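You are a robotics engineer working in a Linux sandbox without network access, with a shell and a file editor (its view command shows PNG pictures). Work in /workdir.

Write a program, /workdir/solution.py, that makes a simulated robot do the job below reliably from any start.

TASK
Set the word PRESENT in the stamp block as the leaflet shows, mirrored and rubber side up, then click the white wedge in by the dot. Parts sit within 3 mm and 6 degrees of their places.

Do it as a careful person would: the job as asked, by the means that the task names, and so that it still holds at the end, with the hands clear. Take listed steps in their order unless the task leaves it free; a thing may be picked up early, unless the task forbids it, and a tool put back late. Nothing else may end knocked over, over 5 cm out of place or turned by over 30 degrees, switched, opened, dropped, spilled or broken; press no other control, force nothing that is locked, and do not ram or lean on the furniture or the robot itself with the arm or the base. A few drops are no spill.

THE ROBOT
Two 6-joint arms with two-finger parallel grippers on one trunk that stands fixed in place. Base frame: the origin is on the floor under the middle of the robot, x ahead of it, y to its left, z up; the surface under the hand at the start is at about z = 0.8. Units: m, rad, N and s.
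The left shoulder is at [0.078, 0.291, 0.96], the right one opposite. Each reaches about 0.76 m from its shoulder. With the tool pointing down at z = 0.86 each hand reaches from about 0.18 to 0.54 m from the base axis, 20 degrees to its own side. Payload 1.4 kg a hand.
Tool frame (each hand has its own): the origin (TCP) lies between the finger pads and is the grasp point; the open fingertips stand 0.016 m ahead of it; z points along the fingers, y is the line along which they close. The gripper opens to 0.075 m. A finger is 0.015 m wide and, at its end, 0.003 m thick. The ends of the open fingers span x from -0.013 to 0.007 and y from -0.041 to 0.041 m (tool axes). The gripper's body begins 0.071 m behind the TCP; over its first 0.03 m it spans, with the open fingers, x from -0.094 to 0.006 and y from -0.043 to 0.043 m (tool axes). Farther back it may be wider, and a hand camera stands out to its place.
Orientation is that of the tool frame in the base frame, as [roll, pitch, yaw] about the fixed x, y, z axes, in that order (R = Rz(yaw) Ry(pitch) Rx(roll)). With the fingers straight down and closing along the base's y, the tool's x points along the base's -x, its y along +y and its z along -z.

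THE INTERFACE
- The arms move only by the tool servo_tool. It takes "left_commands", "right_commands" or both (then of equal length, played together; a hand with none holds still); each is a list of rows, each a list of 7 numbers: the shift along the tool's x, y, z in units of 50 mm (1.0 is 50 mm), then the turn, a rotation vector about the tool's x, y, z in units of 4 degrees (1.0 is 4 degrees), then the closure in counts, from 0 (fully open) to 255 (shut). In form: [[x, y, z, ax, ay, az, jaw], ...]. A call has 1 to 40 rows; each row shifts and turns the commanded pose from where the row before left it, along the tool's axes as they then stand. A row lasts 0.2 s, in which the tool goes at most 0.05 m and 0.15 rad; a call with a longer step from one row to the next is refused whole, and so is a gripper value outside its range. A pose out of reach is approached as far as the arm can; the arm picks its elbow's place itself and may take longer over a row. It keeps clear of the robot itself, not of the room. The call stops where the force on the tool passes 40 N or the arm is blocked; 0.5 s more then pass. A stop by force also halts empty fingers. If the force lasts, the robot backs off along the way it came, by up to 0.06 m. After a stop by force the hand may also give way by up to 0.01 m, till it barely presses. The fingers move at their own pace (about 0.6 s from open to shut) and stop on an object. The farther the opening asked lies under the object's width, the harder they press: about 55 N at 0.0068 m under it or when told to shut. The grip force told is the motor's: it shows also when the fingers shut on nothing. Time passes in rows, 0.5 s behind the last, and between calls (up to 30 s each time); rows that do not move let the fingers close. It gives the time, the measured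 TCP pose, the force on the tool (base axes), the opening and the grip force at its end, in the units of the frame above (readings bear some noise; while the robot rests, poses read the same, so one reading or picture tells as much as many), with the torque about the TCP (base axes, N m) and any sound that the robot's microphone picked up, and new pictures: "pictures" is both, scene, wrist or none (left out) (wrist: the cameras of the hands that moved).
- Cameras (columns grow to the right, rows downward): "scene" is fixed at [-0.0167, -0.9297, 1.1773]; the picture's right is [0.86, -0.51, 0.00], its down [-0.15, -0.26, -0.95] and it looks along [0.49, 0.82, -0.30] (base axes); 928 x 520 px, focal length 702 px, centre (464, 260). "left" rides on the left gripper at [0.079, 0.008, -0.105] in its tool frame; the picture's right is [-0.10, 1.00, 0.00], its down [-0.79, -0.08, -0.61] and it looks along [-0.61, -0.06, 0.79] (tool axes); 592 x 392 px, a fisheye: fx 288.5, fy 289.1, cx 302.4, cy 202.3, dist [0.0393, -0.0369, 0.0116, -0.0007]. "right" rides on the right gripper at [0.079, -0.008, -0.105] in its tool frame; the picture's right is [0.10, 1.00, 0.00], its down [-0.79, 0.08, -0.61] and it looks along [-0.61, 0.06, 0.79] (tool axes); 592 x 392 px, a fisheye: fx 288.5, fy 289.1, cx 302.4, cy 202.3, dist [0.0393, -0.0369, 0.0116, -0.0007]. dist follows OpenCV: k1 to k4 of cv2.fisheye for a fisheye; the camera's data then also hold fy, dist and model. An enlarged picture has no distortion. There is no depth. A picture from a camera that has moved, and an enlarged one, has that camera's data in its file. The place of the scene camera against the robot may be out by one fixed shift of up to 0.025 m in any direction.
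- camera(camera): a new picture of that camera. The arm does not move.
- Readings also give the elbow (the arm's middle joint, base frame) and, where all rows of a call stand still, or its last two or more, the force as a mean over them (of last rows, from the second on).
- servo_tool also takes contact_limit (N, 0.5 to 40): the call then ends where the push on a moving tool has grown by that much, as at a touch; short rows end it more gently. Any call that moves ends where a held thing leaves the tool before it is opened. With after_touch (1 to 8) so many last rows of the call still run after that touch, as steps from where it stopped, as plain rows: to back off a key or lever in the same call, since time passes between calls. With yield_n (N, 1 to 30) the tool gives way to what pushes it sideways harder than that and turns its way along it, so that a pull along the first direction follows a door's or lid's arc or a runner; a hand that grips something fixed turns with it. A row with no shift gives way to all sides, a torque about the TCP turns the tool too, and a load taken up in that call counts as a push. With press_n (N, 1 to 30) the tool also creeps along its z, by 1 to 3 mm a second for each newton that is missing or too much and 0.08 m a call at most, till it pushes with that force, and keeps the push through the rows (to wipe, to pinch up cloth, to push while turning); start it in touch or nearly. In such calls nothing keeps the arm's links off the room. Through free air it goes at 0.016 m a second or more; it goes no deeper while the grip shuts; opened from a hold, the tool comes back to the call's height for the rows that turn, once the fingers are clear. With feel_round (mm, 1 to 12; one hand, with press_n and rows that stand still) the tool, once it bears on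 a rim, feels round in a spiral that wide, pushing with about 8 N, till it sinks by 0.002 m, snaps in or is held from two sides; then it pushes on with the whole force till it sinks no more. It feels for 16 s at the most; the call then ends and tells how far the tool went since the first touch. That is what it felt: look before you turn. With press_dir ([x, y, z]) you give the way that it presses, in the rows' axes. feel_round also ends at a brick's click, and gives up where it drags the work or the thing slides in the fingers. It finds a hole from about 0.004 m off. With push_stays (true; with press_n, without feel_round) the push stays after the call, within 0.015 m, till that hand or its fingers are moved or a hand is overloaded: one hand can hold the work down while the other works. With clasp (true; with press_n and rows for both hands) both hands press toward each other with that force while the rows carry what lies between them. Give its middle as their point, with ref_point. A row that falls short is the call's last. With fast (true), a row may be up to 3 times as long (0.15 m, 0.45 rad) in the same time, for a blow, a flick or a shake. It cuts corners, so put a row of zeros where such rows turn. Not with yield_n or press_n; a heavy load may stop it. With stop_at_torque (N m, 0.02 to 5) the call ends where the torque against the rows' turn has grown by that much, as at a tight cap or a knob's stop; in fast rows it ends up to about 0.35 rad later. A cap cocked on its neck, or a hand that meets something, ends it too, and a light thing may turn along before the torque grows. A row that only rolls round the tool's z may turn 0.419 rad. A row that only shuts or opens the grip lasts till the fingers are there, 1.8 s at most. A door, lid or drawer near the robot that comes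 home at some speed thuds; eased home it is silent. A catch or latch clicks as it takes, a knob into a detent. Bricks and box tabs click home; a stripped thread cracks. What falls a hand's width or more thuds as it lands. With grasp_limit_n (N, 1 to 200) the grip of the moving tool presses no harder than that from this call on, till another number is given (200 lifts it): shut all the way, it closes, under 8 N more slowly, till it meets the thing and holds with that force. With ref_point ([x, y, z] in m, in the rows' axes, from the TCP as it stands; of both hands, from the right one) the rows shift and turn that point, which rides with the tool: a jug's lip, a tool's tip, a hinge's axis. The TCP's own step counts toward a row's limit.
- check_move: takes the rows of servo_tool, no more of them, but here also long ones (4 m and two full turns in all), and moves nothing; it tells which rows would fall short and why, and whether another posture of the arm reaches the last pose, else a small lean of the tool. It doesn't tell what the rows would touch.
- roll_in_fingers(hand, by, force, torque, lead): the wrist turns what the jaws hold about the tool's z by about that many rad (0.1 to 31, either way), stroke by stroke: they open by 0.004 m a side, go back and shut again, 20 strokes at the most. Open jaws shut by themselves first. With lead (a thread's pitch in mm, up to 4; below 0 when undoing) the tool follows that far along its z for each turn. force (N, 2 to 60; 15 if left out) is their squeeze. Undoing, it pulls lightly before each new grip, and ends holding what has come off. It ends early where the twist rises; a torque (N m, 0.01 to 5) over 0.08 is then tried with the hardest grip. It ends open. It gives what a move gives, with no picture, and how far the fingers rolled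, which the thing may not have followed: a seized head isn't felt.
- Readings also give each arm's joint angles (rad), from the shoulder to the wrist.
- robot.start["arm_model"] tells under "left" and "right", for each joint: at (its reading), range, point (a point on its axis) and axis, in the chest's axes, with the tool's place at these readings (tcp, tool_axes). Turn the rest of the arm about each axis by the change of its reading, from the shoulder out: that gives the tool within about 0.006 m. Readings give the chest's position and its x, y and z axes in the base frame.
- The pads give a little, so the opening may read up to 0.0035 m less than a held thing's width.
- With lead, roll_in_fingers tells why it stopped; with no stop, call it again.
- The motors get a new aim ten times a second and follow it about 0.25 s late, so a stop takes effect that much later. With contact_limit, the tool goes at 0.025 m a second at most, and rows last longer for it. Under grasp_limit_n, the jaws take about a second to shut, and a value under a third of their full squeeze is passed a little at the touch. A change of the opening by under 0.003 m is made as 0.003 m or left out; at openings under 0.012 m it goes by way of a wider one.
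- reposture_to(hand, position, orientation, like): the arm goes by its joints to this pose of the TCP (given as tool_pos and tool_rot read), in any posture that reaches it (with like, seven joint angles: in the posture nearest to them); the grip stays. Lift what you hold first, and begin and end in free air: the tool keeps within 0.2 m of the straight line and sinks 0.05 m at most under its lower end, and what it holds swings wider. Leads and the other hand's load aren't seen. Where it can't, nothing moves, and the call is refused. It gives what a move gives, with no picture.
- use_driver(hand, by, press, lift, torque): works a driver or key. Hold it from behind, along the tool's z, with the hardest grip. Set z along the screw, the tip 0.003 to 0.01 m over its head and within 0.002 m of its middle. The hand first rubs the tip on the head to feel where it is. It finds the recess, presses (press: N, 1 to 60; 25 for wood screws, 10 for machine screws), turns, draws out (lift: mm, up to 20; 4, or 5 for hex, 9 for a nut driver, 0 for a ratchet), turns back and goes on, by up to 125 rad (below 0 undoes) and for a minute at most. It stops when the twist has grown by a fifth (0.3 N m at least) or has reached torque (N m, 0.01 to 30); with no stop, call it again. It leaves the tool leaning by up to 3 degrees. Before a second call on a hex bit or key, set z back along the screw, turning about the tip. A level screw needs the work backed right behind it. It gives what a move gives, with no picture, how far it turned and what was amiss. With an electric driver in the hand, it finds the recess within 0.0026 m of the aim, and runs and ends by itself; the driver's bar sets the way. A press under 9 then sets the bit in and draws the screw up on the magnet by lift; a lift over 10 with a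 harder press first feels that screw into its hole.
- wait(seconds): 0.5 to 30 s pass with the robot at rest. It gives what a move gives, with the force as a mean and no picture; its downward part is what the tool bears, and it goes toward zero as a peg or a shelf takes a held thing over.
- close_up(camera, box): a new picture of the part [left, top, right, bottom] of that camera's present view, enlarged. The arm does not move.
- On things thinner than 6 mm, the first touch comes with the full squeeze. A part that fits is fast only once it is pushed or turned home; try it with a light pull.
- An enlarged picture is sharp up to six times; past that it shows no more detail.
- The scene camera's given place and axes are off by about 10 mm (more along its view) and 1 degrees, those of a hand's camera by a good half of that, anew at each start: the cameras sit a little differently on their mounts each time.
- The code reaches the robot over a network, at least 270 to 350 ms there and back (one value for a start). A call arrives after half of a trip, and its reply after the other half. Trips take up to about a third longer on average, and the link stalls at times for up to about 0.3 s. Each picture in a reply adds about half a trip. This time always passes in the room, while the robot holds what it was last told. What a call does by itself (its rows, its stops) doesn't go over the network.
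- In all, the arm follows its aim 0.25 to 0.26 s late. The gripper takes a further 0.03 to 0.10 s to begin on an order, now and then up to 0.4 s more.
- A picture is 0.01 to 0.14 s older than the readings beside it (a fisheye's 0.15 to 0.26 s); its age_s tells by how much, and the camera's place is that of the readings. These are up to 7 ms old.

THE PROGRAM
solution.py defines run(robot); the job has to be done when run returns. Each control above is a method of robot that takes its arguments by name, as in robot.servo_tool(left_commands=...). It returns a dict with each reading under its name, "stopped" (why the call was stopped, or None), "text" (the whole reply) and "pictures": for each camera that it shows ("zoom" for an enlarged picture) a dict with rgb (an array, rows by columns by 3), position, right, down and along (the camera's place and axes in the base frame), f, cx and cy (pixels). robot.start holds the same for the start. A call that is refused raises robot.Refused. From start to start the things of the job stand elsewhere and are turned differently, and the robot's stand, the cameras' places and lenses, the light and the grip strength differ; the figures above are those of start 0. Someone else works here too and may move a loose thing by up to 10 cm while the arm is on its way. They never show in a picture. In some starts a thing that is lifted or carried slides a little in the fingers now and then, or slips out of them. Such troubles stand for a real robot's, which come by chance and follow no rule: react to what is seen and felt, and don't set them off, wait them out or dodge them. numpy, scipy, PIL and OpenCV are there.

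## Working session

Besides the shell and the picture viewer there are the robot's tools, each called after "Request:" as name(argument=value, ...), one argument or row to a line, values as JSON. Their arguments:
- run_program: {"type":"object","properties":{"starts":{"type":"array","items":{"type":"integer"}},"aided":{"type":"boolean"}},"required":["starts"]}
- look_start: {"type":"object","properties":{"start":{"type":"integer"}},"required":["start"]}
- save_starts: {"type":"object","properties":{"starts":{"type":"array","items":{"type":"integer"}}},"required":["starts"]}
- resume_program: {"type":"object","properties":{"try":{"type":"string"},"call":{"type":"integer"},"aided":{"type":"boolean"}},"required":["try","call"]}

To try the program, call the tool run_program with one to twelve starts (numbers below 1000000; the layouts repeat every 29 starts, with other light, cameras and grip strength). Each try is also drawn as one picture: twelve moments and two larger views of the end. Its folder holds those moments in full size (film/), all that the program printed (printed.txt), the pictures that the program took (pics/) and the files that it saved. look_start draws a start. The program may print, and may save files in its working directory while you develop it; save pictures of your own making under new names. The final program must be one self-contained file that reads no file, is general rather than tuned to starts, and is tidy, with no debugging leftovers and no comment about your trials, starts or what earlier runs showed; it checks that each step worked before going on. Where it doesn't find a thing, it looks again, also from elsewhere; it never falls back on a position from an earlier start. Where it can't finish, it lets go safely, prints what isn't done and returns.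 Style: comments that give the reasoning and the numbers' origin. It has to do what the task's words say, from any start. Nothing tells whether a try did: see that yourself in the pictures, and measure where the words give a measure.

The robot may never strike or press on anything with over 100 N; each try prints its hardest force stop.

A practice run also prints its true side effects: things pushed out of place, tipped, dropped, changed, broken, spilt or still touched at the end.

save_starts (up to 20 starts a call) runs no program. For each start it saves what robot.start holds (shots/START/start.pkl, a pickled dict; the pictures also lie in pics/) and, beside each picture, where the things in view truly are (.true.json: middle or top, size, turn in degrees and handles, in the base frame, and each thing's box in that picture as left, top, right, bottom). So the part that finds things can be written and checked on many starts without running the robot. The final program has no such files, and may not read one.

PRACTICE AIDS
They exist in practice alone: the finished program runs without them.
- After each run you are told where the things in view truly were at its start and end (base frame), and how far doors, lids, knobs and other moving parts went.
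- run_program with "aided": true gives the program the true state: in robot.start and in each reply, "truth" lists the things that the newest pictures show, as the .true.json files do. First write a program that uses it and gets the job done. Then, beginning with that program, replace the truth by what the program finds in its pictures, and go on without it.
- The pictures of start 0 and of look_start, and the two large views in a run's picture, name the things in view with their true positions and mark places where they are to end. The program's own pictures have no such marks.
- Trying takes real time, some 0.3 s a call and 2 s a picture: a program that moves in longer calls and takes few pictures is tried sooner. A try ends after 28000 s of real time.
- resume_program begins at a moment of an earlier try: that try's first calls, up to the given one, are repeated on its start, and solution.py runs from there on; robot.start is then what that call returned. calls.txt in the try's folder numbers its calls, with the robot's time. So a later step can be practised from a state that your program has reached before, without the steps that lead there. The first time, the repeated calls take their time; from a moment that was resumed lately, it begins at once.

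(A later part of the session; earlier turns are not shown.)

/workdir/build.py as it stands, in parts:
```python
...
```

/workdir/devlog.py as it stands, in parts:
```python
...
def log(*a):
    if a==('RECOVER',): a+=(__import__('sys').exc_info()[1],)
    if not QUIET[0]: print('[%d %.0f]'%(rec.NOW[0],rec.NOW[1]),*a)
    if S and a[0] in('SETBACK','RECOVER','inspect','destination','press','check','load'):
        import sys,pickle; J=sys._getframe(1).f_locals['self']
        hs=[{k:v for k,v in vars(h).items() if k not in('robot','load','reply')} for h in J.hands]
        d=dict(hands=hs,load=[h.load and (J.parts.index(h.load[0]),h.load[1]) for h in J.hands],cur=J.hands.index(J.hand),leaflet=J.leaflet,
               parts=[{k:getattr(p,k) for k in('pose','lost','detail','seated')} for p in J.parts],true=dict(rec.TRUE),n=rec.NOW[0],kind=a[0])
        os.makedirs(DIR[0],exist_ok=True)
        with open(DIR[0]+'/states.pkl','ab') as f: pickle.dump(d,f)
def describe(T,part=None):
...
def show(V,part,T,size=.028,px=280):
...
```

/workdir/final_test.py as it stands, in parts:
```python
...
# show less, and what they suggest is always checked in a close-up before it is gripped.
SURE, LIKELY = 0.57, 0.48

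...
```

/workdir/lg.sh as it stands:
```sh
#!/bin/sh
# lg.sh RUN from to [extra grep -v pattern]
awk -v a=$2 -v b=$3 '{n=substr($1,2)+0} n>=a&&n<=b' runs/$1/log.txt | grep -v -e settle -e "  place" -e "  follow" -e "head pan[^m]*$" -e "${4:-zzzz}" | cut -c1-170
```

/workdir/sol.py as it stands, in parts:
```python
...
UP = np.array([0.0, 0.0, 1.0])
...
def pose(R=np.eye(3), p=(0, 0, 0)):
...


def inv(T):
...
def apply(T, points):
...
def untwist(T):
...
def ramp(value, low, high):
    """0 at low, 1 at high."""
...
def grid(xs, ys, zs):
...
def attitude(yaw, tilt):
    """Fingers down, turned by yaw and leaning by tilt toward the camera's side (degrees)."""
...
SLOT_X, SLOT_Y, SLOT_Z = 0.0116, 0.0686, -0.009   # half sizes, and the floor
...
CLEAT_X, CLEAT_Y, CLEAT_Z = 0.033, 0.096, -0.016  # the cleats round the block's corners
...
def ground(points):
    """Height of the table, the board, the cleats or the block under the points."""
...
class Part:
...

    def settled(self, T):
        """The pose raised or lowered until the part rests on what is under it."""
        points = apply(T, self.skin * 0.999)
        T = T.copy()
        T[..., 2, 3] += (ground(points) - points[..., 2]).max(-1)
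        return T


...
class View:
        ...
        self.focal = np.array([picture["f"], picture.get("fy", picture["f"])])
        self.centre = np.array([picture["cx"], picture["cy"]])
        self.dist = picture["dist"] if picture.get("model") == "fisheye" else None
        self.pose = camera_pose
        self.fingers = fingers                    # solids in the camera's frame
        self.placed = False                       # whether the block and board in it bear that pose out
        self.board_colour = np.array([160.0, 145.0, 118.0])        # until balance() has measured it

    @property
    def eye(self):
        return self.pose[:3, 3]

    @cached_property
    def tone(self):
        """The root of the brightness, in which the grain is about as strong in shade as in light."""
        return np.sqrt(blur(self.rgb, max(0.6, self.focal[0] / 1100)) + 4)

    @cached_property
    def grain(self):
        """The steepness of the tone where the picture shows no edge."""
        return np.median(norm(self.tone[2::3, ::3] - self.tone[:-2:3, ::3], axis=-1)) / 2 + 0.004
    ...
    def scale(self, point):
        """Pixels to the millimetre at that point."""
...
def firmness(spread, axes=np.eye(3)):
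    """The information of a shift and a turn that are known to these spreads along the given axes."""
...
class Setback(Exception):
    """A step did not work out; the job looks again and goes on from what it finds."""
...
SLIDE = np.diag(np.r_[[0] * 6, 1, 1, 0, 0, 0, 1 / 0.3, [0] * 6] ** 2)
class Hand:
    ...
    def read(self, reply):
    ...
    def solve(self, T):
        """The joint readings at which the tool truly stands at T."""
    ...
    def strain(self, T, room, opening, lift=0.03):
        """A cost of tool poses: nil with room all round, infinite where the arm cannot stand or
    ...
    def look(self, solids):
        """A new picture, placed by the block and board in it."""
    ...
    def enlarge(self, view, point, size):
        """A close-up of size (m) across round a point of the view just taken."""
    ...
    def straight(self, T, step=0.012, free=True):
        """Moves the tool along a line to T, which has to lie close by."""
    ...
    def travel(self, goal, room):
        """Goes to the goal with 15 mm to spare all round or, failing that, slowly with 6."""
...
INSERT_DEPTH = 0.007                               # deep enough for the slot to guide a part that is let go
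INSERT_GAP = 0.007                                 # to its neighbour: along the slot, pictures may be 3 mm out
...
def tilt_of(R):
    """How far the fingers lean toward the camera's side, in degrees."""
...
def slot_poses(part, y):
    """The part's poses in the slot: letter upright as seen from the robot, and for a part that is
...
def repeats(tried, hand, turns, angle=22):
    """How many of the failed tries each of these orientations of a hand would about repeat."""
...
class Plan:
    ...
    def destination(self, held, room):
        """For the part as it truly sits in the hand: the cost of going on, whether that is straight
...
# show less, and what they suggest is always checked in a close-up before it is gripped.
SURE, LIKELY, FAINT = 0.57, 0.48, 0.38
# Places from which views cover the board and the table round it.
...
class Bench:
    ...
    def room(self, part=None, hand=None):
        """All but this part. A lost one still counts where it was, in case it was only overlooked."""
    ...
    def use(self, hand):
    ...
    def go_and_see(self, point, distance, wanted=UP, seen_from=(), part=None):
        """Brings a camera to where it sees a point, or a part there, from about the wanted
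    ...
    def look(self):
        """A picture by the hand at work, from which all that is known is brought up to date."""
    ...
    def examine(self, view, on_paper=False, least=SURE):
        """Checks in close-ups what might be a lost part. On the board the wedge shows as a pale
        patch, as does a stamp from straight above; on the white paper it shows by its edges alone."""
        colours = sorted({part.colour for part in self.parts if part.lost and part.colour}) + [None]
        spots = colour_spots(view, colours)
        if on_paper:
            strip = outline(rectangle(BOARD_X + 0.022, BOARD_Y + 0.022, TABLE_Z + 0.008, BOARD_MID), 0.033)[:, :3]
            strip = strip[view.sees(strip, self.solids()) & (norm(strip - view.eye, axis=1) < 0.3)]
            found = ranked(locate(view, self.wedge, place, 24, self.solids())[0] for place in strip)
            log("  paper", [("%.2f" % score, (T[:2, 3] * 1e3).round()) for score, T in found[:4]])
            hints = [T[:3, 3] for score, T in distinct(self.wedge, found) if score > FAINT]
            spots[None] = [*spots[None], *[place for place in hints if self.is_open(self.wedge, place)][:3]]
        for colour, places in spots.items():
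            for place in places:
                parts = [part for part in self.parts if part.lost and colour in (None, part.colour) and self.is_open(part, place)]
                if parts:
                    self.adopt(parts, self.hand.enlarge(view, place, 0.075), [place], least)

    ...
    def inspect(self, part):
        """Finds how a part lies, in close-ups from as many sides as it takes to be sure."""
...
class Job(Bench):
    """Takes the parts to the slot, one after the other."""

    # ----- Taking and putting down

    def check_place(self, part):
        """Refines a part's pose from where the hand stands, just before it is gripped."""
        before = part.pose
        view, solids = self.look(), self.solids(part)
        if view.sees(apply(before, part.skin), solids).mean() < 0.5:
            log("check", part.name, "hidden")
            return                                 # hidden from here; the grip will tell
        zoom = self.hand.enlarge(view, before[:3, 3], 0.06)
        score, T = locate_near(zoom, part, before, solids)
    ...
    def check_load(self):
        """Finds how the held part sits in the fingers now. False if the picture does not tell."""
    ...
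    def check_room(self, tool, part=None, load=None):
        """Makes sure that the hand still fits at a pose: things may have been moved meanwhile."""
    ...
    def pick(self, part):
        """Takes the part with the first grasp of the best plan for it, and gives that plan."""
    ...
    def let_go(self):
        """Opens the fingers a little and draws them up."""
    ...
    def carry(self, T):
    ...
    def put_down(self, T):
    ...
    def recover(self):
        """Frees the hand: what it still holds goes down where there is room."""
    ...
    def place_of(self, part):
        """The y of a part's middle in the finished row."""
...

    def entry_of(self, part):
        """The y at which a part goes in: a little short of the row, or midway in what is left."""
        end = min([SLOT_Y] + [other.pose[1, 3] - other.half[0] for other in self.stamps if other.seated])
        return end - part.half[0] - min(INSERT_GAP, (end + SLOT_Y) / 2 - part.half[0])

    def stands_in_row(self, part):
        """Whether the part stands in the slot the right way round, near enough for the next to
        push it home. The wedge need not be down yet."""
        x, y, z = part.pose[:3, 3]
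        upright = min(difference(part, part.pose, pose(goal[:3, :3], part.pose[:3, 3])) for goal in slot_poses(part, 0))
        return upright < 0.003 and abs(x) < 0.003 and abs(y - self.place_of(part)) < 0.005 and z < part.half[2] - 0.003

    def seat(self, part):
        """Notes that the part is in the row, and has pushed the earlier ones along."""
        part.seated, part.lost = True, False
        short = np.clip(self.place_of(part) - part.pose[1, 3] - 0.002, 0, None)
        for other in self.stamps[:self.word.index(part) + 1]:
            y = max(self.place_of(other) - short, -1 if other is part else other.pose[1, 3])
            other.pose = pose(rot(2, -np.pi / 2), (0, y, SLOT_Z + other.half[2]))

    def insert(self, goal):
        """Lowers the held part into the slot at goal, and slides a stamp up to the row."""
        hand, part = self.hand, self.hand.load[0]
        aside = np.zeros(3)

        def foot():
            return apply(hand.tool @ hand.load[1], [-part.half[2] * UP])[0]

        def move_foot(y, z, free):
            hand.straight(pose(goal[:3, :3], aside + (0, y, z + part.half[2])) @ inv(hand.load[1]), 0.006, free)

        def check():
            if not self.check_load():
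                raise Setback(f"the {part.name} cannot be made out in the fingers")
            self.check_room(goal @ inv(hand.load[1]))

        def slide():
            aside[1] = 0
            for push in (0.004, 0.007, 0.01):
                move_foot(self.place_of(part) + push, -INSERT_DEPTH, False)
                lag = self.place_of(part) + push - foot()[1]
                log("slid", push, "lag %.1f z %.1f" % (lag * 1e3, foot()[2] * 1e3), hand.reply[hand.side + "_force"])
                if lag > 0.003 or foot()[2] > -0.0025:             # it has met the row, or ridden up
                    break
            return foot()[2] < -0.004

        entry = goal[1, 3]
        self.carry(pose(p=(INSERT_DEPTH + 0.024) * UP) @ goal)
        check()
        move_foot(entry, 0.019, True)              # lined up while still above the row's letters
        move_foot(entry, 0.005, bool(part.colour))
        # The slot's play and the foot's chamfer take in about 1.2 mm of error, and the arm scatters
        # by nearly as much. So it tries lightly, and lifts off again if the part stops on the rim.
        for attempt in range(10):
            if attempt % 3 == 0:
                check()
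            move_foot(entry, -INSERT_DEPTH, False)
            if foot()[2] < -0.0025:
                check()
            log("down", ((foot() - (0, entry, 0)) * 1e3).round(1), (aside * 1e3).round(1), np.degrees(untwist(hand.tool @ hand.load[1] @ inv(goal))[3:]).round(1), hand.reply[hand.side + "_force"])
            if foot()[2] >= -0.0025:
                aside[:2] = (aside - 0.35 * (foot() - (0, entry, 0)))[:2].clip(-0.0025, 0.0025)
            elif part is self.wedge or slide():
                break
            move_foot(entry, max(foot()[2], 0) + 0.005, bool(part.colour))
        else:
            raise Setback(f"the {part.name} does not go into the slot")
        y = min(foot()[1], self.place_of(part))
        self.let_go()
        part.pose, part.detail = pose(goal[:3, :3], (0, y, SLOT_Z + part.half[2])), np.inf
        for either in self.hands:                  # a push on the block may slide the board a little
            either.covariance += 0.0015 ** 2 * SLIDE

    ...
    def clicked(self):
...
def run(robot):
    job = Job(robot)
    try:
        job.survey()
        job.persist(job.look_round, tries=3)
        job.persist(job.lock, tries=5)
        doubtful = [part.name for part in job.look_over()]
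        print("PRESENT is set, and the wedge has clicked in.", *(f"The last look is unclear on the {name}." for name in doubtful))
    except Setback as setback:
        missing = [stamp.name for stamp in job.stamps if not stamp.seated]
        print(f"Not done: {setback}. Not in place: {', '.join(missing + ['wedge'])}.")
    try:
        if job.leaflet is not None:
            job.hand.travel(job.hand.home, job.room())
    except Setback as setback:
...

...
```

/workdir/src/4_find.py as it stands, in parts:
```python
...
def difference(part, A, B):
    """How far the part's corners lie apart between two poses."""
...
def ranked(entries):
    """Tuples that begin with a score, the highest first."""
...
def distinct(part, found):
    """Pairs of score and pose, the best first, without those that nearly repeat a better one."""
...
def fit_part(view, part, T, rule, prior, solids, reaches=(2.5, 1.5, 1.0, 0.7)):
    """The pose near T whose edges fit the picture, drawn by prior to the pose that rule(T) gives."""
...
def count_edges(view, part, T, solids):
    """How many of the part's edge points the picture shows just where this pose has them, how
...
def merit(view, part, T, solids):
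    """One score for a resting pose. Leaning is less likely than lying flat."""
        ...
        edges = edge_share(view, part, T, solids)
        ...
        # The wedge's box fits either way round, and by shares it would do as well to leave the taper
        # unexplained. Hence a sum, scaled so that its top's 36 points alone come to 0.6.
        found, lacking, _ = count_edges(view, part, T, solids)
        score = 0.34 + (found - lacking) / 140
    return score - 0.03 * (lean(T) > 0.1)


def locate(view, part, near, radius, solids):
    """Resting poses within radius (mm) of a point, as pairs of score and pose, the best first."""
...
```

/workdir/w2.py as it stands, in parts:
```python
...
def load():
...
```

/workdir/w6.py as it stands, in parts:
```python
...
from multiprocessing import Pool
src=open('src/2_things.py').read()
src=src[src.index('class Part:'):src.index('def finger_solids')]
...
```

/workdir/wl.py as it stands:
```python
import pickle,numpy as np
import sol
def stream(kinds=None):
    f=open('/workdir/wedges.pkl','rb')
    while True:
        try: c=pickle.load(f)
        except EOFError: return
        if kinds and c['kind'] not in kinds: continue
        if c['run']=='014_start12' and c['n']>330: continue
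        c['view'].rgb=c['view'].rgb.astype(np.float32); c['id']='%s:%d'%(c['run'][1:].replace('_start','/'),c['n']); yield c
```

```bash
cd /workdir; tail -32 runs/014_start7/log.txt | cut -c1-200; tail -30 runs/014_start7/printed.txt | cut -c1-200; cat rec.py | head -70
```

```text
  File "solution.py", line 2073, in advance
    plan = self.pick(part)
  File "solution.py", line 1885, in pick
    self.check_place(part)
    ~~~~~~~~~~~~~~~~^^^^^^
  File "solution.py", line 1840, in check_place
    view, solids = self.look(), self.solids(part)
                   ~~~~~~~~~^^
  File "solution.py", line 1711, in look
    self.notice(view)
    ~~~~~~~~~~~^^^^^^
  File "solution.py", line 1727, in notice
    self.adopt([part], view, [middle])
    ~~~~~~~~~~^^^^^^^^^^^^^^^^^^^^^^^^
  File "solution.py", line 1744, in adopt
    found = [(*locate(view, part, place, 15, self.solids(part))[0], part)
               ~~~~~~^^^^^^^^^^^^^^^^^^^^^^^^^^^^^^^^^^^^^^^^^^
  File "solution.py", line 758, in locate
    found = ranked(map(refined, starts))
  File "solution.py", line 619, in ranked
    return sorted(entries, key=lambda entry: -entry[0])
  File "solution.py", line 745, in refined
    return merit(view, part, T, solids), T
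           ~~~~~^^^^^^^^^^^^^^^^^^^^^^^
  File "solution.py", line 738, in merit
    return (edges + min(face_share(view, part, T, solids), edges + 0.25)) / 2 - 0.03 * (lean(T) > 0.1)
                        ~~~~~~~~~~^^^^^^^^^^^^^^^^^^^^^^^
  File "solution.py", line 722, in face_share
    right = view.likeness(sample(view.rgb, view.pixels(points)), part.colour)[shows, np.arange(len(points))]
            ~~~~~~~~~~~~~~~~~~~~~~~~~~~~~~~~~~~~~~~~~~~~~~~~~~~~~~~~~~~~~~~~~^^^^^^^^^^^^^^^^^^^^^^^^^^^^^^^
IndexError: arrays used as indices must be of integer (or boolean) type
real 327 s, cpu 37 s, 371 MB
, part, T, solids), T
           ~~~~~^^^^^^^^^^^^^^^^^^^^^^^
  File "solution.py", line 738, in merit
    return (edges + min(face_share(view, part, T, solids), edges + 0.25)) / 2 - 0.03 * (lean(T) > 0.1)
                        ~~~~~~~~~~^^^^^^^^^^^^^^^^^^^^^^^
  File "solution.py", line 722, in face_share
    right = view.likeness(sample(view.rgb, view.pixels(points)), part.colour)[shows, np.arange(len(points))]
            ~~~~~~~~~~~~~~~~~~~~~~~~~~~~~~~~~~~~~~~~~~~~~~~~~~~~~~~~~~~~~~~~~^^^^^^^^^^^^^^^^^^^^^^^^^^^^^^^
IndexError: arrays used as indices must be of integer (or boolean) type

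IndexError: arrays used as indices must be of integer (or boolean) type
real 327 s, cpu 37 s, 371 MB

"""dev wrapper: logs every call+reply (pictures by file reference) and redirects prints to log.txt"""
import pickle,sys,os,glob,time,numpy as np,cv2,traceback
NOW=[0,0.]; TRUE={}; LIMIT=[1300]
STD=('stopped','text','t','truth','pictures','taken')
def note(r):
    if 'truth' in r and r.get('pictures'):
        TRUE['all']=r['truth']
        for t in r['truth']:
            if t['name']=='stamp block': TRUE['B']=(np.array(t['centre'])+[0,0,.012],t['yaw'])
    odd={k:v for k,v in r.items() if k not in STD and not k.startswith(('left_','right_','chest','head pan','stops so')) and 'times; it' not in k and 'joints allow' not in k}
    if odd or r.get('stopped'): print('[%d] ODD'%NOW[0],r.get('stopped'),odd)
class Rec:
    def __init__(s,robot):
        s._r=robot; s.start=robot.start; s.Refused=robot.Refused; s._f=open('rec.pkl','wb'); s._n=0; s.n=0
        s._dump('start',{},robot.start)
    def _dump(s,name,kw,r):
        r=dict(r); pics={}
        for k,p in r.get('pictures',{}).items():
            p=dict(p); p['rgb']=cv2.imencode('.png',p['rgb'],[cv2.IMWRITE_PNG_COMPRESSION,1])[1]; pics[k]=p
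        r['pictures']=pics
        pickle.dump((name,kw,r),s._f); s._f.flush()
    def note(s,**kw): pickle.dump(('note',kw,{'pictures':{}}),s._f)
    def __getattr__(s,name):
        f=getattr(s._r,name)
        def g(**kw):
            s.n+=1
            try: r=f(**kw)
            except s.Refused as e:
                s._dump(name,kw,{'refused':str(e)}); print('REFUSED',name,e); raise
            NOW[0]=s.n; NOW[1]=r.get('t',NOW[1]); s._dump(name,kw,r); note(r)
            if NOW[1]>LIMIT[0]: raise RuntimeError('dev time limit')
            return r
        return g
def load(d):
    out=[]
    with open(d+'/rec.pkl','rb') as f:
        while True:
            try: out.append(pickle.load(f))
            except Exception: break
    return out
def decode(r):
    r=dict(r); r['pictures']={k:dict(p,rgb=cv2.imdecode(p['rgb'],1)) for k,p in r['pictures'].items()}; return r
def wrap(fn):
    def run(robot):
        out=sys.stdout; sys.stdout=open('log.txt','w',buffering=1); t=time.time(); c=time.process_time()
        try: fn(Rec(robot))
        except Exception: traceback.print_exc(file=sys.stdout); print(traceback.format_exc()[-600:],file=out)
        finally:
            print('real %.0f s, cpu %.0f s, %d MB'%(time.time()-t,time.process_time()-c,__import__('resource').getrusage(0).ru_maxrss/1e3)); sys.stdout.close(); sys.stdout=out
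            print(''.join(open('log.txt').readlines()[-2:])[-300:])
    return run

class Replay:
    """plays a recorded try back to the program"""
    class Refused(Exception): pass
    class End(BaseException): pass
    def __init__(s,d,stop=10**9):
        s.L=[x for x in load(d) if x[0]!='note']; s.start=decode(s.L[0][2]); s.n=0; s.stop=stop
    def __getattr__(s,name):
        def g(**kw):
            s.n+=1
            if s.n>=len(s.L) or s.n>s.stop: raise s.End('end')
            n,k,r=s.L[s.n]
            if n!=name: raise s.End('diverged at %d: %s for %s'%(s.n,name,n))
            if 'refused' in r: raise s.Refused(r['refused'])
            NOW[0]=s.n; NOW[1]=r.get('t',NOW[1]); note(r); return decode(r)
        return g
```

```bash
cd /workdir; ./lg.sh 014_start26 380 500 'follow\|place \|settle' | cut -c1-200 | head -120
```

```text
[382 715] load S 0.79 [-0.  -0.   0.1] -3.0 (0.3 -2.7 35.6) yaw -90 tilt 1 ERR [ 0.3 -1.7  0.6] dyaw 1 ttilt 2 
[386 720] load S 0.77 [ 0.   0.1 -0. ] -0.0 (-0.2 -0.2 15.2) yaw -90 tilt 0 ERR [-0.2 -1.2  0.2] dyaw 1 ttilt 2 
[388 723]   adopt R 0.74 (-77.4 45.9 -12.2) yaw -155 tilt 0 ERR [-1.4 -1.1 -0.2] dyaw 1 ttilt 0
[389 723] load S 0.74 [-0. -0. -0.] 1.0 (0.1 0.1 3.4) yaw -90 tilt 0 ERR [ 0.1 -0.9  0.4] dyaw 1 ttilt 2 
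[389 723] down [ 0.2  1.  -8.6] [0. 0. 0.] [-0.1 -0.4  0.3] [9.9, -3.9, 0.2]
[390 726] slid 0.004 lag 2.8 z -7.6 [2.7, -2.2, -1.4]
[391 728] slid 0.007 lag 5.3 z -8.4 [-1.6, 0.0, -0.6]
[395 731] seat S 0.74 rival 0.76 (0.5 4.9 3.0) yaw -90 tilt 0 ERR [-0.5 -1.1  1. ] dyaw 1 ttilt 0 
[398 736] inspect S left 0.82 rival 0.76 (0.8 6.2 3.3) yaw -90 tilt 5 ERR [-0.2  0.2  1.3] dyaw 1 ttilt 0 
[401 744] inspect S left 0.81 rival 0.75 (0.8 6.2 3.3) yaw -90 tilt 5 ERR [-0.2  0.2  1.3] dyaw 1 ttilt 0 
[404 751] inspect S left 0.82 rival 0.78 (0.8 6.2 3.3) yaw -90 tilt 5 ERR [-0.2  0.2  1.3] dyaw 1 ttilt 0 
[407 758] inspect E left 0.88 rival 0.77 (-50.5 -38.7 -12.1) yaw -121 tilt 0 ERR [ 0.5 -0.7 -0.1] dyaw 1 ttilt 0 
[407 758] plan E 1.91 right [ 0. -1.  0.] tilt 30 [ 0.05  -0.031 30.   ]
[411 770] check E 0.83 1.7 (-51.7 -38.0 -11.6) yaw -122 tilt 1 ERR [-0.7 -0.   0.4] dyaw 0 ttilt 0 
[415 775] check E 0.85 1.5 (-52.2 -39.0 -11.0) yaw -121 tilt 2 ERR [-1.2 -1.   1. ] dyaw 1 ttilt 0 
[416 777] grip E 20.7 of 22.0 59.7
[419 780] load E 0.79 [-0.2  0.2  0.1] -4.0 (-51.8 -38.4 16.6) yaw -122 tilt 2 ERR [-0.8 -0.4  1.6] dyaw 0 ttilt 0 
[419 780] destination 0.62 True (0.0 -16.4 5.0) yaw -90 tilt 0 tilt 30
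[422 784] load E 0.78 [-0.1 -0.   0.2] -5.0 (0.5 -12.1 38.1) yaw -90 tilt 1 ERR [-0.5 -0.1  1.1] dyaw 0 ttilt 2 
[426 788] load E 0.82 [0.  0.1 0.1] 3.0 (0.5 -15.8 17.9) yaw -90 tilt 0 ERR [-0.5 -0.8  0.9] dyaw 0 ttilt 1 
[427 791] down [2.1 0.8 0.7] [0. 0. 0.] [ 0.4 -0.4 -0. ] [5.3, 3.2, 3.5]
[431 795] load E 0.74 [ 0.  -0.1 -0. ] 2.0 (-0.6 -16.2 7.3) yaw -90 tilt 0 ERR [-0.6 -0.2  0.3] dyaw -0 ttilt 1 
[431 795] down [-0.6  0.2 -4.7] [-0.7 -0.3  0. ] [ 0.  -0.2 -0. ] [2.1, 2.4, -0.2]
[432 798] slid 0.004 lag 2.3 z 0.0 [-4.3, -3.2, 0.5]
[436 802] load E 0.74 [ 0. -0. -0.] 2.0 (-0.5 -15.3 6.6) yaw -90 tilt 0 ERR [-0.5 -0.3  0.6] dyaw 0 ttilt 2 
[436 802] down [-0.4  1.1 -5.4] [-0.7  0.   0. ] [ 0.1 -0.4  0. ] [1.7, 0.8, -0.8]
[437 805] slid 0.004 lag 1.9 z -0.2 [-6.0, -3.8, 1.5]
[440 807] load E 0.78 [-0.1  0.  -0. ] -1.0 (-2.9 -14.5 14.5) yaw -90 tilt 0 ERR [-0.9 -0.5  0.5] dyaw 0 ttilt 2 
[441 810] down [-0.9  0.5  0.6] [-0.7  0.   0. ] [ 0.2 -0.2 -0. ] [3.3, 2.6, 0.5]
[443 813] down [ 1.7  2.  -0.2] [-0.4 -0.2  0. ] [ 0.5 -0.5 -0.2] [1.7, 0.2, 5.5]
[445 817] down [1.5 0.5 1. ] [-1.  -0.9  0. ] [ 0.4 -0.7 -0. ] [4.8, 2.8, 3.2]
[448 818] load E 0.80 [0. 0. 0.] 2.0 (-0.6 -17.3 20.7) yaw -90 tilt 0 ERR [-0.6 -0.3  0.7] dyaw 0 ttilt 2 
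[451 821] load E 0.67 [ 0. -0. -0.] 0.0 (-0.5 -16.9 3.5) yaw -90 tilt 0 ERR [0.5 0.1 0.5] dyaw 0 ttilt 2 
[451 821] down [-0.6 -0.5 -8.5] [-1.5 -1.1  0. ] [0.2 0.3 0.2] [1.6, 0.8, 0.0]
[452 824] slid 0.004 lag 2.5 z -2.8 [-1.3, -1.5, 0.5]
[453 826] slid 0.007 lag 5.1 z -3.7 [-1.9, -3.1, 0.6]
[457 830] load E 0.76 [ 0. -0. -0.] 1.0 (-0.5 -14.3 6.8) yaw -90 tilt 0 ERR [ 0.5 -0.3  0.8] dyaw 0 ttilt 2 
[457 830] down [-0.5  2.2 -5.2] [-1.5  0.   0. ] [ 0.2 -0.4  0.1] [4.1, 2.7, -0.1]
[458 833] slid 0.004 lag 1.5 z -0.3 [-2.8, -3.7, 2.2]
[462 837] load E 0.75 [-0.  0. -0.] 0.0 (-0.3 -16.0 9.2) yaw -90 tilt 0 ERR [-1.3  0.   1.2] dyaw -0 ttilt 2 
[462 837] down [-0.3  0.4 -2.8] [-1.5  0.   0. ] [ 0.1 -0.2 -0.1] [2.8, 1.1, 0.0]
[463 840] slid 0.004 lag 2.3 z -0.8 [-5.4, -3.8, 0.3]
[466 842] load E 0.76 [-0. -0. -0.] -3.0 (-0.8 -14.1 14.7) yaw -90 tilt 0 ERR [-0.8 -0.1  0.7] dyaw -0 ttilt 1 
[469 845] load E 0.77 [ 0.  0. -0.] 1.0 (-0.5 -14.6 8.9) yaw -90 tilt 0 ERR [-0.5 -0.6  0.9] dyaw -0 ttilt 2 
[469 845] down [-0.5  1.9 -3.1] [-1.5  0.   0. ] [ 0.3 -0.4 -0. ] [8.5, 5.5, 1.2]
[470 848] slid 0.004 lag 1.5 z -0.6 [-3.1, -2.8, -0.1]
[471 850] SETBACK the E does not go into the slot
[474 852] load E 0.77 [-0.1  0.   0.1] -2.0 (0.0 -12.0 44.8) yaw -90 tilt 0 ERR [ 0.  -0.   0.8] dyaw -0 ttilt 2 
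[477 857] load E 0.80 [-0.1  0.   0.1] -1.0 (-111.0 109.2 9.3) yaw -105 tilt 0 ERR [0.  1.2 1.3] dyaw 1 ttilt 1 
[485 875]   adopt E 0.67 (-110.7 109.6 -12.1) yaw -106 tilt 0 ERR [ 0.3  0.6 -0.1] dyaw -1 ttilt 0
[485 875]   adopt A 0.58 (-89.6 190.0 -12.1) yaw -78 tilt 0 ERR [ 0.4  1.  -0.1] dyaw 0 ttilt 0
[486 875] inspect E left 0.92 rival 0.79 (-110.3 110.5 -11.9) yaw -105 tilt 0 ERR [0.7 1.5 0.1] dyaw 0 ttilt 0 
[486 875] plan E 0.71 left [ 0. -1.  0.] tilt -15 [ 0.089 -0.024 30.   ]
[489 882] check E 0.90 0.7 (-110.7 110.8 -12.3) yaw -105 tilt 0 ERR [ 0.3  1.8 -0.3] dyaw 0 ttilt 0 
[493 887] check E 0.90 0.1 (-110.6 110.9 -12.3) yaw -105 tilt 1 ERR [ 0.4  1.9 -0.3] dyaw 0 ttilt 0 
[494 890] grip E 20.9 of 22.0 58.8
[497 892] load E 0.76 [0.1 0.2 0.1] 0.0 (-111.0 112.2 17.8) yaw -105 tilt 1 ERR [-0.   1.2 -0.2] dyaw 0 ttilt 0 
[497 892] destination -0.04 True (0.0 -16.4 5.0) yaw -90 tilt 0 tilt -15
[500 897] load E 0.76 [0. 0. 0.] 2.0 (3.4 -17.1 35.8) yaw -90 tilt 0 ERR [ 0.4  1.9 -1.2] dyaw 0 ttilt 0 
```

```bash
cd /workdir; grep -h "slid " runs/014_start*/log.txt | awk '{z=$8; n++; if(z>-4)h++} END{print n,h}'; for r in runs/014_start*; do echo -n "$(basename $r): "; grep -h "slid " $r/log.txt | awk '{printf "%s/%s ", $6,$8}'; echo; done; grep -h "landed" runs/014_start*/log.txt | cut -c1-100; grep -h " seat " runs/014_start*/log.txt | grep -v wedge | awk '{d=$5-$7; if (d<0.03||$5<0.62) print $4,$5,$7}' | sort | tr '\n' '|'
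```

```text
141 9
014_start0: 1.5/-9.1 4.7/-9.0 0.8/-8.1 3.2/-7.7 4.3/-7.5 3.7/-8.6 3.1/-7.1 3.8/-8.2 4.3/-8.2 
014_start1: 2.7/-7.6 5.2/-7.6 3.8/-7.9 1.3/-8.1 3.9/-7.9 1.8/-7.6 4.7/-7.4 2.5/-4.2 5.4/-5.1 2.2/-6.2 5.0/-6.5 0.5/-6.0 2.9/-6.5 5.6/-6.4 
014_start12: 1.9/-8.7 4.4/-8.2 3.5/-7.1 3.2/-8.3 4.2/-5.5 3.8/-7.4 5.0/-6.6 3.0/-8.2 2.7/-6.8 4.1/-5.0 
014_start18: 2.8/-7.3 5.0/-7.7 3.1/-7.1 2.7/-7.5 5.3/-6.6 4.5/-9.2 2.8/-7.8 5.1/-6.7 1.8/-4.5 4.5/-4.8 5.0/-6.8 
014_start2: 2.2/-5.7 4.5/-5.8 1.9/-7.6 4.4/-7.6 5.3/-6.1 2.0/-6.5 4.6/-6.9 0.5/-6.0 4.2/-7.2 3.0/-6.7 5.6/-6.8 3.1/-7.5 
014_start21: 1.3/-7.6 3.0/-7.2 5.9/-7.7 1.6/-7.8 4.3/-8.1 2.2/-6.3 4.3/-6.2 3.1/-8.8 3.0/-7.1 4.6/-6.1 2.5/-8.3 5.3/-8.4 2.5/-6.8 3.9/-6.1 
014_start23: 1.6/-6.1 4.3/-6.4 2.1/-8.7 4.8/-8.6 4.3/-7.9 2.5/-8.9 5.4/-9.4 2.5/-7.9 4.8/-8.3 2.5/-7.7 5.1/-7.6 3.3/-6.4 
014_start24: 0.9/-9.2 2.2/-8.5 5.2/-7.8 0.8/-1.0 1.1/-4.1 3.7/-5.5 3.0/-4.3 5.5/-5.5 1.6/-5.4 4.3/-8.0 3.6/-5.4 1.5/-5.0 4.4/-5.9 1.0/-4.2 3.1/-4.6 
014_start26: 4.6/-8.0 3.7/-8.3 3.2/-7.9 3.5/-4.9 2.8/-7.6 5.3/-8.4 2.3/0.0 1.9/-0.2 2.5/-2.8 5.1/-3.7 1.5/-0.3 2.3/-0.8 1.5/-0.6 3.3/-9.4 0.6/-8.1 2.5/-8.1 5.0/-7.6 3.9/-8.1 
014_start3: 1.7/-7.4 3.0/-7.3 4.1/-6.6 1.0/-8.2 3.3/-7.6 3.2/-8.5 3.4/-7.4 2.2/-7.4 4.6/-7.2 2.3/-8.1 4.3/-7.3 
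014_start6: 1.7/-7.0 4.2/-6.9 3.0/-6.1 3.2/-6.5 1.9/-7.8 4.3/-6.4 3.4/-8.5 0.3/-5.6 2.6/-5.4 4.8/-5.3 2.7/-1.0 0.9/-6.1 3.2/-5.8 
014_start7: 1.5/-4.7 4.3/-5.0 
[433 714] landed [2.262 1.839 1.925] [5.1, 3.4, 0.9]
[370 609] landed [-1.652  1.174  9.212] [1.6, 0.9, 7.2]
[392 653] landed [ 0.806  0.92  10.249] [1.3, 1.8, 6.7]
[444 750] landed [1.463 2.342 4.655] [6.2, 5.3, 1.8]
[447 754] landed [0.949 1.117 1.433] [0.9, 0.8, 1.7]
[480 821] landed [-0.299  0.074  2.215] [-1.2, -0.8, 1.6]
[369 629] landed [0.645 0.488 1.422] [0.5, 0.5, 2.9]
[477 801] landed [-0.279  0.626  1.977] [4.6, 1.5, 1.4]
[415 682] landed [0.315 0.447 1.538] [1.3, 0.3, 1.1]
[695 1243] landed [1.484 1.637 2.677] [4.5, 2.6, -0.2]
[407 697] landed [0.381 0.007 1.505] [5.2, -3.2, 1.1]
[403 710] landed [-0.365 -0.183  1.479] [1.7, 1.3, 1.2]
E 0.27 0.49|E 0.28 0.57|E 0.38 0.60|E 0.62 0.60|E 0.62 0.60|E 0.68 0.66|E 0.70 0.70|E 0.71 0.68|E 0.71 0.69|E 0.74 0.72|E 0.76 0.74|E 0.77 0.75|E 0.78 0.77|N 0.55 0.60|R 0.18 0.65|R 0.83 0.83|R 0.88 0.86|S 0.25 0.72|S 0.31 0.55|S 0.59 0.61|S 0.64 0.62|S 0.67 0.68|S 0.70 0.68|S 0.71 0.68|S 0.71 0.68|S 0.72 0.76|S 0.73 0.72|S 0.74 0.73|S 0.74 0.76|S 0.76 0.76|S 0.76 0.76|S 0.76 0.78|S 0.76 0.79|S 0.77 0.75|S 0.77 0.77|S 0.77 0.77|S 0.77 0.79|S 0.78 0.76|S 0.78 0.76|S 0.78 0.81|S 0.80 0.78|S 0.80 0.84|S 0.83 0.81|S 0.88 0.90|S 0.89 0.87|T 0.37 0.54|T 0.64 0.66|T 0.66 0.71|T 0.67 0.67|T 0.68 0.74|T 0.70 0.74|T 0.70 0.74|T 0.71 0.75|T 0.72 0.78|T 0.75 0.77|
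```

```bash
cd /workdir; python3 - <<'EOF'
s=open('src/4_find.py').read()
s=s.replace('''        # unexplained. Hence a sum, scaled so that its top's 36 points alone come to 0.6.
        found, lacking, _ = count_edges(view, part, T, solids)
        score = 0.34 + (found - lacking) / 140
''','''        # unexplained. Hence a sum, scaled so that its top's 36 points alone come to 0.6. A wide
        # picture is too coarse for lacking edges to tell anything.
        found, lacking, _ = count_edges(view, part, T, solids)
        score = 0.34 + (found - lacking * ramp(view.scale(T[:3, 3]), 2, 4)) / 140
''')
open('src/4_find.py','w').write(s)

s=open('src/9_job.py').read()
def rep(a,b,n=1):
    global s
    assert s.count(a)==n,(a,s.count(a)); s=s.replace(a,b)
rep("SURE, LIKELY, FAINT = 0.57, 0.48, 0.38","SURE, LIKELY = 0.57, 0.48")
rep('''            hints = [T[:3, 3] for score, T in distinct(self.wedge, found) if score > FAINT]
''','''            hints = [T[:3, 3] for _, T in distinct(self.wedge, found)]
''')
rep('''    """Takes the parts to the slot, one after the other."""

''','''    """Takes the parts to the slot, one after the other."""

    row_in_doubt = False                           # whether a hand may have upset it since the last look

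''')
a=s.index("    def entry_of("); b=s.index("    def seat(")
s=s[:a]+'''    def entry_of(self, part):
        """The y at which a part comes down: a little short of the row, but a stamp within the slot."""
        end = min([SLOT_Y] + [other.pose[1, 3] - other.half[0] for other in self.stamps if other.seated])
        return max(end - part.half[0] - INSERT_GAP, (end - SLOT_Y) / 2 if part.colour else -np.inf)

    def stands_in_row(self, part, T):
        """Whether the part at T stands in the slot the right way round, and at most 9 mm short, so
        that the next can push it home. Until it clicks, the wedge stands up to 3 mm high."""
        x, y, z = T[:3, 3]
        turned = min(difference(part, T, pose(goal[:3, :3], T[:3, 3])) for goal in slot_poses(part, 0))
        return (turned < 0.003 and abs(x) < 0.003 and -0.009 < y - self.place_of(part) < 0.005
                and z - part.half[2] < SLOT_Z + 0.0043)

'''+s[b:]
a=s.index("    def insert("); b=s.index("def run(")
s=s[:a]+'''    def insert(self, goal):
        """Brings the held part down at goal, pushes it up to the row and leaves it in the slot."""
        hand, part = self.hand, self.hand.load[0]
        entry, place, depth = goal[1, 3], self.place_of(part), INSERT_DEPTH
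        aside = np.zeros(3)

        def foot():
            return apply(hand.tool @ hand.load[1], [-part.half[2] * UP])[0]

        def move_foot(y, z, free=False):
            hand.straight(pose(goal[:3, :3], aside + (0, y, z + part.half[2])) @ inv(hand.load[1]), 0.006, free)

        def check():
            if not self.check_load():
                raise Setback(f"the {part.name} cannot be made out in the fingers")
            self.check_room(goal @ inv(hand.load[1]))

        def slide():
            aside[1] = 0
            for push in (0.004, 0.007, 0.01):
                move_foot(place + push, -depth)
                log("slid", push, "lag %.1f z %.1f" % ((place + push - foot()[1]) * 1e3, foot()[2] * 1e3), hand.reply[hand.side + "_force"])
                if foot()[1] < place + push - 0.003 or foot()[2] > -0.0025:    # it has met the row, or risen out
                    break
            return foot()[2] < -0.004

        self.carry(pose(p=(INSERT_DEPTH + 0.024) * UP) @ goal)
        check()
        self.row_in_doubt = True
        move_foot(entry, 0.019, free=True)         # lined up while still above the row's letters
        move_foot(entry, 0.005, free=True)
        log("beside", ((foot() - (0, entry, 0)) * 1e3).round(1), hand.reply[hand.side + "_force"])
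        if foot()[2] > 0.011:
            raise Setback(f"the {part.name} has come down on something")
        if part is self.wedge:
            # The slot has just 1.2 mm to spare for it, so from over the rim it first closes up the row.
            move_foot(place + 0.002, 0.004)
            log("closed", ((foot() - (0, place, 0)) * 1e3).round(1), hand.reply[hand.side + "_force"])
            entry = place - 0.0006
        # The slot's play and the foot's chamfer take in about 1.2 mm of error, and the arm scatters
        # by nearly as much. So it tries lightly, and lifts off again if the part stops on the rim.
        for attempt in range(10):
            if attempt % 3 == 0:
                check()
            move_foot(entry, -depth)
            if foot()[2] < -0.0025:
                check()
            log("down", ((foot() - (0, entry, 0)) * 1e3).round(1), (aside * 1e3).round(1), np.degrees(untwist(hand.tool @ hand.load[1] @ inv(goal))[3:]).round(1), hand.reply[hand.side + "_force"])
            if foot()[2] >= -0.0025:
                aside[:2] = (aside - 0.35 * (foot() - (0, entry, 0)))[:2].clip(-0.0025, 0.0025)
            elif part is self.wedge or slide():
                break
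            else:                                  # in some postures the arm ends its moves high
                depth = min(depth + 0.003, 0.013)
            move_foot(entry, max(foot()[2], 0) + 0.005, free=bool(part.colour))
        else:
            raise Setback(f"the {part.name} does not go into the slot")
        y = min(foot()[1], place)
        self.let_go()
        part.pose, part.detail = pose(goal[:3, :3], (0, y, SLOT_Z + part.half[2])), np.inf
        for either in self.hands:                  # a push on the block may slide the board a little
            either.covariance += 0.0015 ** 2 * SLIDE

    def check_seat(self, part, view):
        """Whether a close-up from that view shows the part standing in the row as it was put."""
        zoom, solids = self.hand.enlarge(view, part.pose[:3, 3], 0.07), self.solids(part)
        starts = [pose(p=(0, shift, 0)) @ part.pose for shift in (0, -0.003, 0.003, -0.006, 0.006)]
        prior = firmness((0.001, 0.01, 0.0005 if part.colour else 0.003, 0.01, 0.01, 0.03))
        poses = [fit_part(zoom, part, start, lambda _: start, prior, solids) for start in starts]
        # The expected pose gets a head start. The wedge needs more, as the slot hides its foot and
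        # the little that shows suits other poses nearly as well.
        found = ranked((merit(zoom, part, T, solids) + (0.02 if part.colour else 0.08), T) for T in poses)
        score, T = ranked(found + locate(zoom, part, found[0][1][:3, 3], 10, solids))[0]
        log("seat", part.name, "%.2f expected %.2f" % (score, found[0][0]), self.stands_in_row(part, T), describe(T, part), show(zoom, part, T))
        if score < SURE or not self.stands_in_row(part, T):
            return False
        part.pose = T
        return True

    def look_over(self):
        """The parts of the row that none of up to three looks at it shows in their places."""
        doubtful, views = [part for part in self.word if part.seated], []
        while doubtful and len(views) < 3:
            middle = np.array([0, np.mean([self.place_of(part) for part in doubtful]), 0])
            self.go_and_see(middle, 0.19, seen_from=[view.eye for view in views])
            views.append(self.look())
            if views[-1].placed:
                doubtful = [part for part in doubtful if not self.check_seat(part, views[-1])]
        if doubtful and not any(view.placed for view in views):
            raise Setback("the block is no longer where it was")
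        return doubtful

    # ----- The steps

    def advance(self, part):
        """Brings the part one grasp nearer to its place in the row."""
        plan = self.pick(part)
        cost, direct, T = plan.destination(self.hand.load[1], self.room())
        log("destination", "%.2f" % cost, direct, describe(T), "tilt %.0f" % tilt_of((T @ inv(self.hand.load[1]))[:3, :3]))
        if not np.isfinite(cost):
            raise Setback(f"the {part.name} sits badly in the fingers")
        if direct:
            self.insert(T)
            if self.check_seat(part, self.look()):
                self.seat(part)
                self.row_in_doubt = part is self.wedge             # the full row is looked over anyway
        else:
            self.put_down(T)

    def take_out(self, part):
        """Lays a part from the block back on the board, where all of it can be seen."""
        part.seated = False
        self.inspect(part)
        if part.on_block:
            self.row_in_doubt = True
            self.pick(part)
            self.recover()

    def press_wedge(self):
        """Presses on the wedge with the shut fingertips until it clicks."""
        # The fingertips lie across the slot, to keep off the taller stamp beside the wedge. Leaning
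        # by 15 degrees, they press with their front edge, and that stands right under the wrist.
        wedge, tip = self.wedge, np.array([0.006, 0, 0.016])
        yaws, tilts, _ = grid(np.arange(-30, 31, 10), np.arange(5, 41, 5), [0]).T
        R = attitude(yaws, tilts)
        top = np.array([0, self.place_of(wedge) - 0.001, SLOT_Z + 2 * wedge.half[2] - 0.0005])
        tools = pose(R, top - R @ tip)
        costs = np.array([hand.strain(tools, self.room(wedge, hand), 0.0) + 0.7 * (hand is not self.hand)
                          + np.abs(yaws) / 30 + np.abs(tilts - 15) / 15 + repeats(wedge.tried, hand, R, 12)
                          for hand in self.hands])
        if not np.isfinite(costs.min()):
            raise Setback("no hand reaches the wedge's top")
        which, best = np.unravel_index(costs.argmin(), costs.shape)
        hand, tool = self.hands[which], tools[best]
        wedge.tried.append((hand, R[best]))
        log("press", costs.min(), hand.side, yaws[best], tilts[best])
        self.use(hand)
        hand.jaw, self.row_in_doubt = 0.0, True
        hand.travel(hand.solve(pose(p=0.028 * UP) @ tool), self.room())
        self.look()
        for _ in range(3):                         # until the tips have come down on its middle
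            hand.straight(pose(p=0.012 * UP) @ tool)
            self.look()
            hand.straight(tool, 0.006, free=False)
            miss = apply(hand.tool, [tip])[0] - top
            log("landed", miss * 1e3, hand.reply[hand.side + "_force"])
            if (np.abs(miss[:2]) < (0.003, 0.002)).all():
                break
        # Push fits take up to 30 N, of which the touch gives about 4. Rocking frees a wedge that sticks.
        rocking = 2 * np.array([(0, 0, 0), (1, 0, 0), (0, -1, 0), (-1, 0, 0), (0, 1, 0), (0, 0, 0)])
        for force in (15, 26):
            if not hand.clicked:
                hand.push(tip, rocking - force * UP)
                log("pressed", force, (apply(hand.tool, [tip])[0] - top) * 1e3, hand.reply[hand.side + "_force"], hand.reply.get("heard"))
        hand.straight(pose(p=0.03 * UP) @ tool)
        if not hand.clicked:
            raise Setback("the wedge did not click")

    def go_on(self):
        """Takes the next step, in the leaflet's order, and tells whether the wedge has clicked."""
        if any(hand.clicked for hand in self.hands):
            return True
        if self.row_in_doubt:
            for part in self.look_over():
                part.seated = False
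            self.row_in_doubt = False
        part = next((part for part in self.word if not part.seated), None)
        if part is None:
            self.press_wedge()
            return True
        self.inspect(part)
        # If it is amiss, it and all after it come off the block, starting at the row's open end.
        amiss = [other for other in self.word[self.word.index(part):] if other.on_block]
        if self.stands_in_row(part, part.pose):
            self.seat(part)
        elif amiss:
            self.take_out(amiss[-1])
        else:
            self.advance(part)
        return False

    def persist(self, step, patience):
        """Repeats a step until it tells that it is through. A setback counts as four steps."""
        trouble = "it did not come out right"
        while patience > 0:
            patience -= 1
            try:
                if step():
                    return
            except (Setback, ValueError, IndexError) as setback:   # the latter from a fit with no data
                log("SETBACK", setback)
                trouble, patience = setback, patience - 3
                self.recover()
        raise Setback(trouble)


'''+s[b:]
rep("job.persist(job.look_round, tries=3)","job.persist(job.look_round, 12)")
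rep("job.persist(job.lock, tries=5)","job.persist(job.go_on, 120)")
open('src/9_job.py','w').write(s)

s=open('src/2_things.py').read()
rep('''    def settled(self, T):''','''    @property
    def on_block(self):
        return self.pose is not None and not self.lost and ground(self.pose[:3, 3]) > CLEAT_Z

    def settled(self, T):''')
open('src/2_things.py','w').write(s)
s=open('devlog.py').read()
rep("    if not QUIET[0]: print('[%d %.0f]'","    if a[0]=='SETBACK' and type(a[1]).__name__!='Setback': a+=('BUG',__import__('traceback').format_exc())\n    if not QUIET[0]: print('[%d %.0f]'")
open('devlog.py','w').write(s)
EOF
python3 build.py; python3 lint.py sol.py; grep -n "clicked" src/*.py
```

```text
unused globals {'run'}
unused attrs set()
unknown attrs set()
long lines [(653, 139), (969, 132), (1703, 137)]
src/7_hand.py:28:        self.clicked = False
src/7_hand.py:47:        self.clicked |= any(sound in str(reply.get("heard")) for sound in ("snap", "click"))
src/9_job.py:593:            if not hand.clicked:
src/9_job.py:597:        if not hand.clicked:
src/9_job.py:601:        """Takes the next step, in the leaflet's order, and tells whether the wedge has clicked."""
src/9_job.py:602:        if any(hand.clicked for hand in self.hands):
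src/9_job.py:645:        print("PRESENT is set, and the wedge has clicked in.", *(f"The last look is unclear on the {name}." for name in doubtful))
```

```bash
cd /workdir; sed -i 's/SLOT_Z + 2 \* wedge.half\[2\] - 0.0005\])/SLOT_Z + 2 * wedge.half[2]])/' src/9_job.py; python3 build.py dev; cp sol.py sol_015.py; python3 -c "import ast;ast.parse(open('solution.py').read())"; rm -f wedge2.pkl
```

```text
(no output)
```

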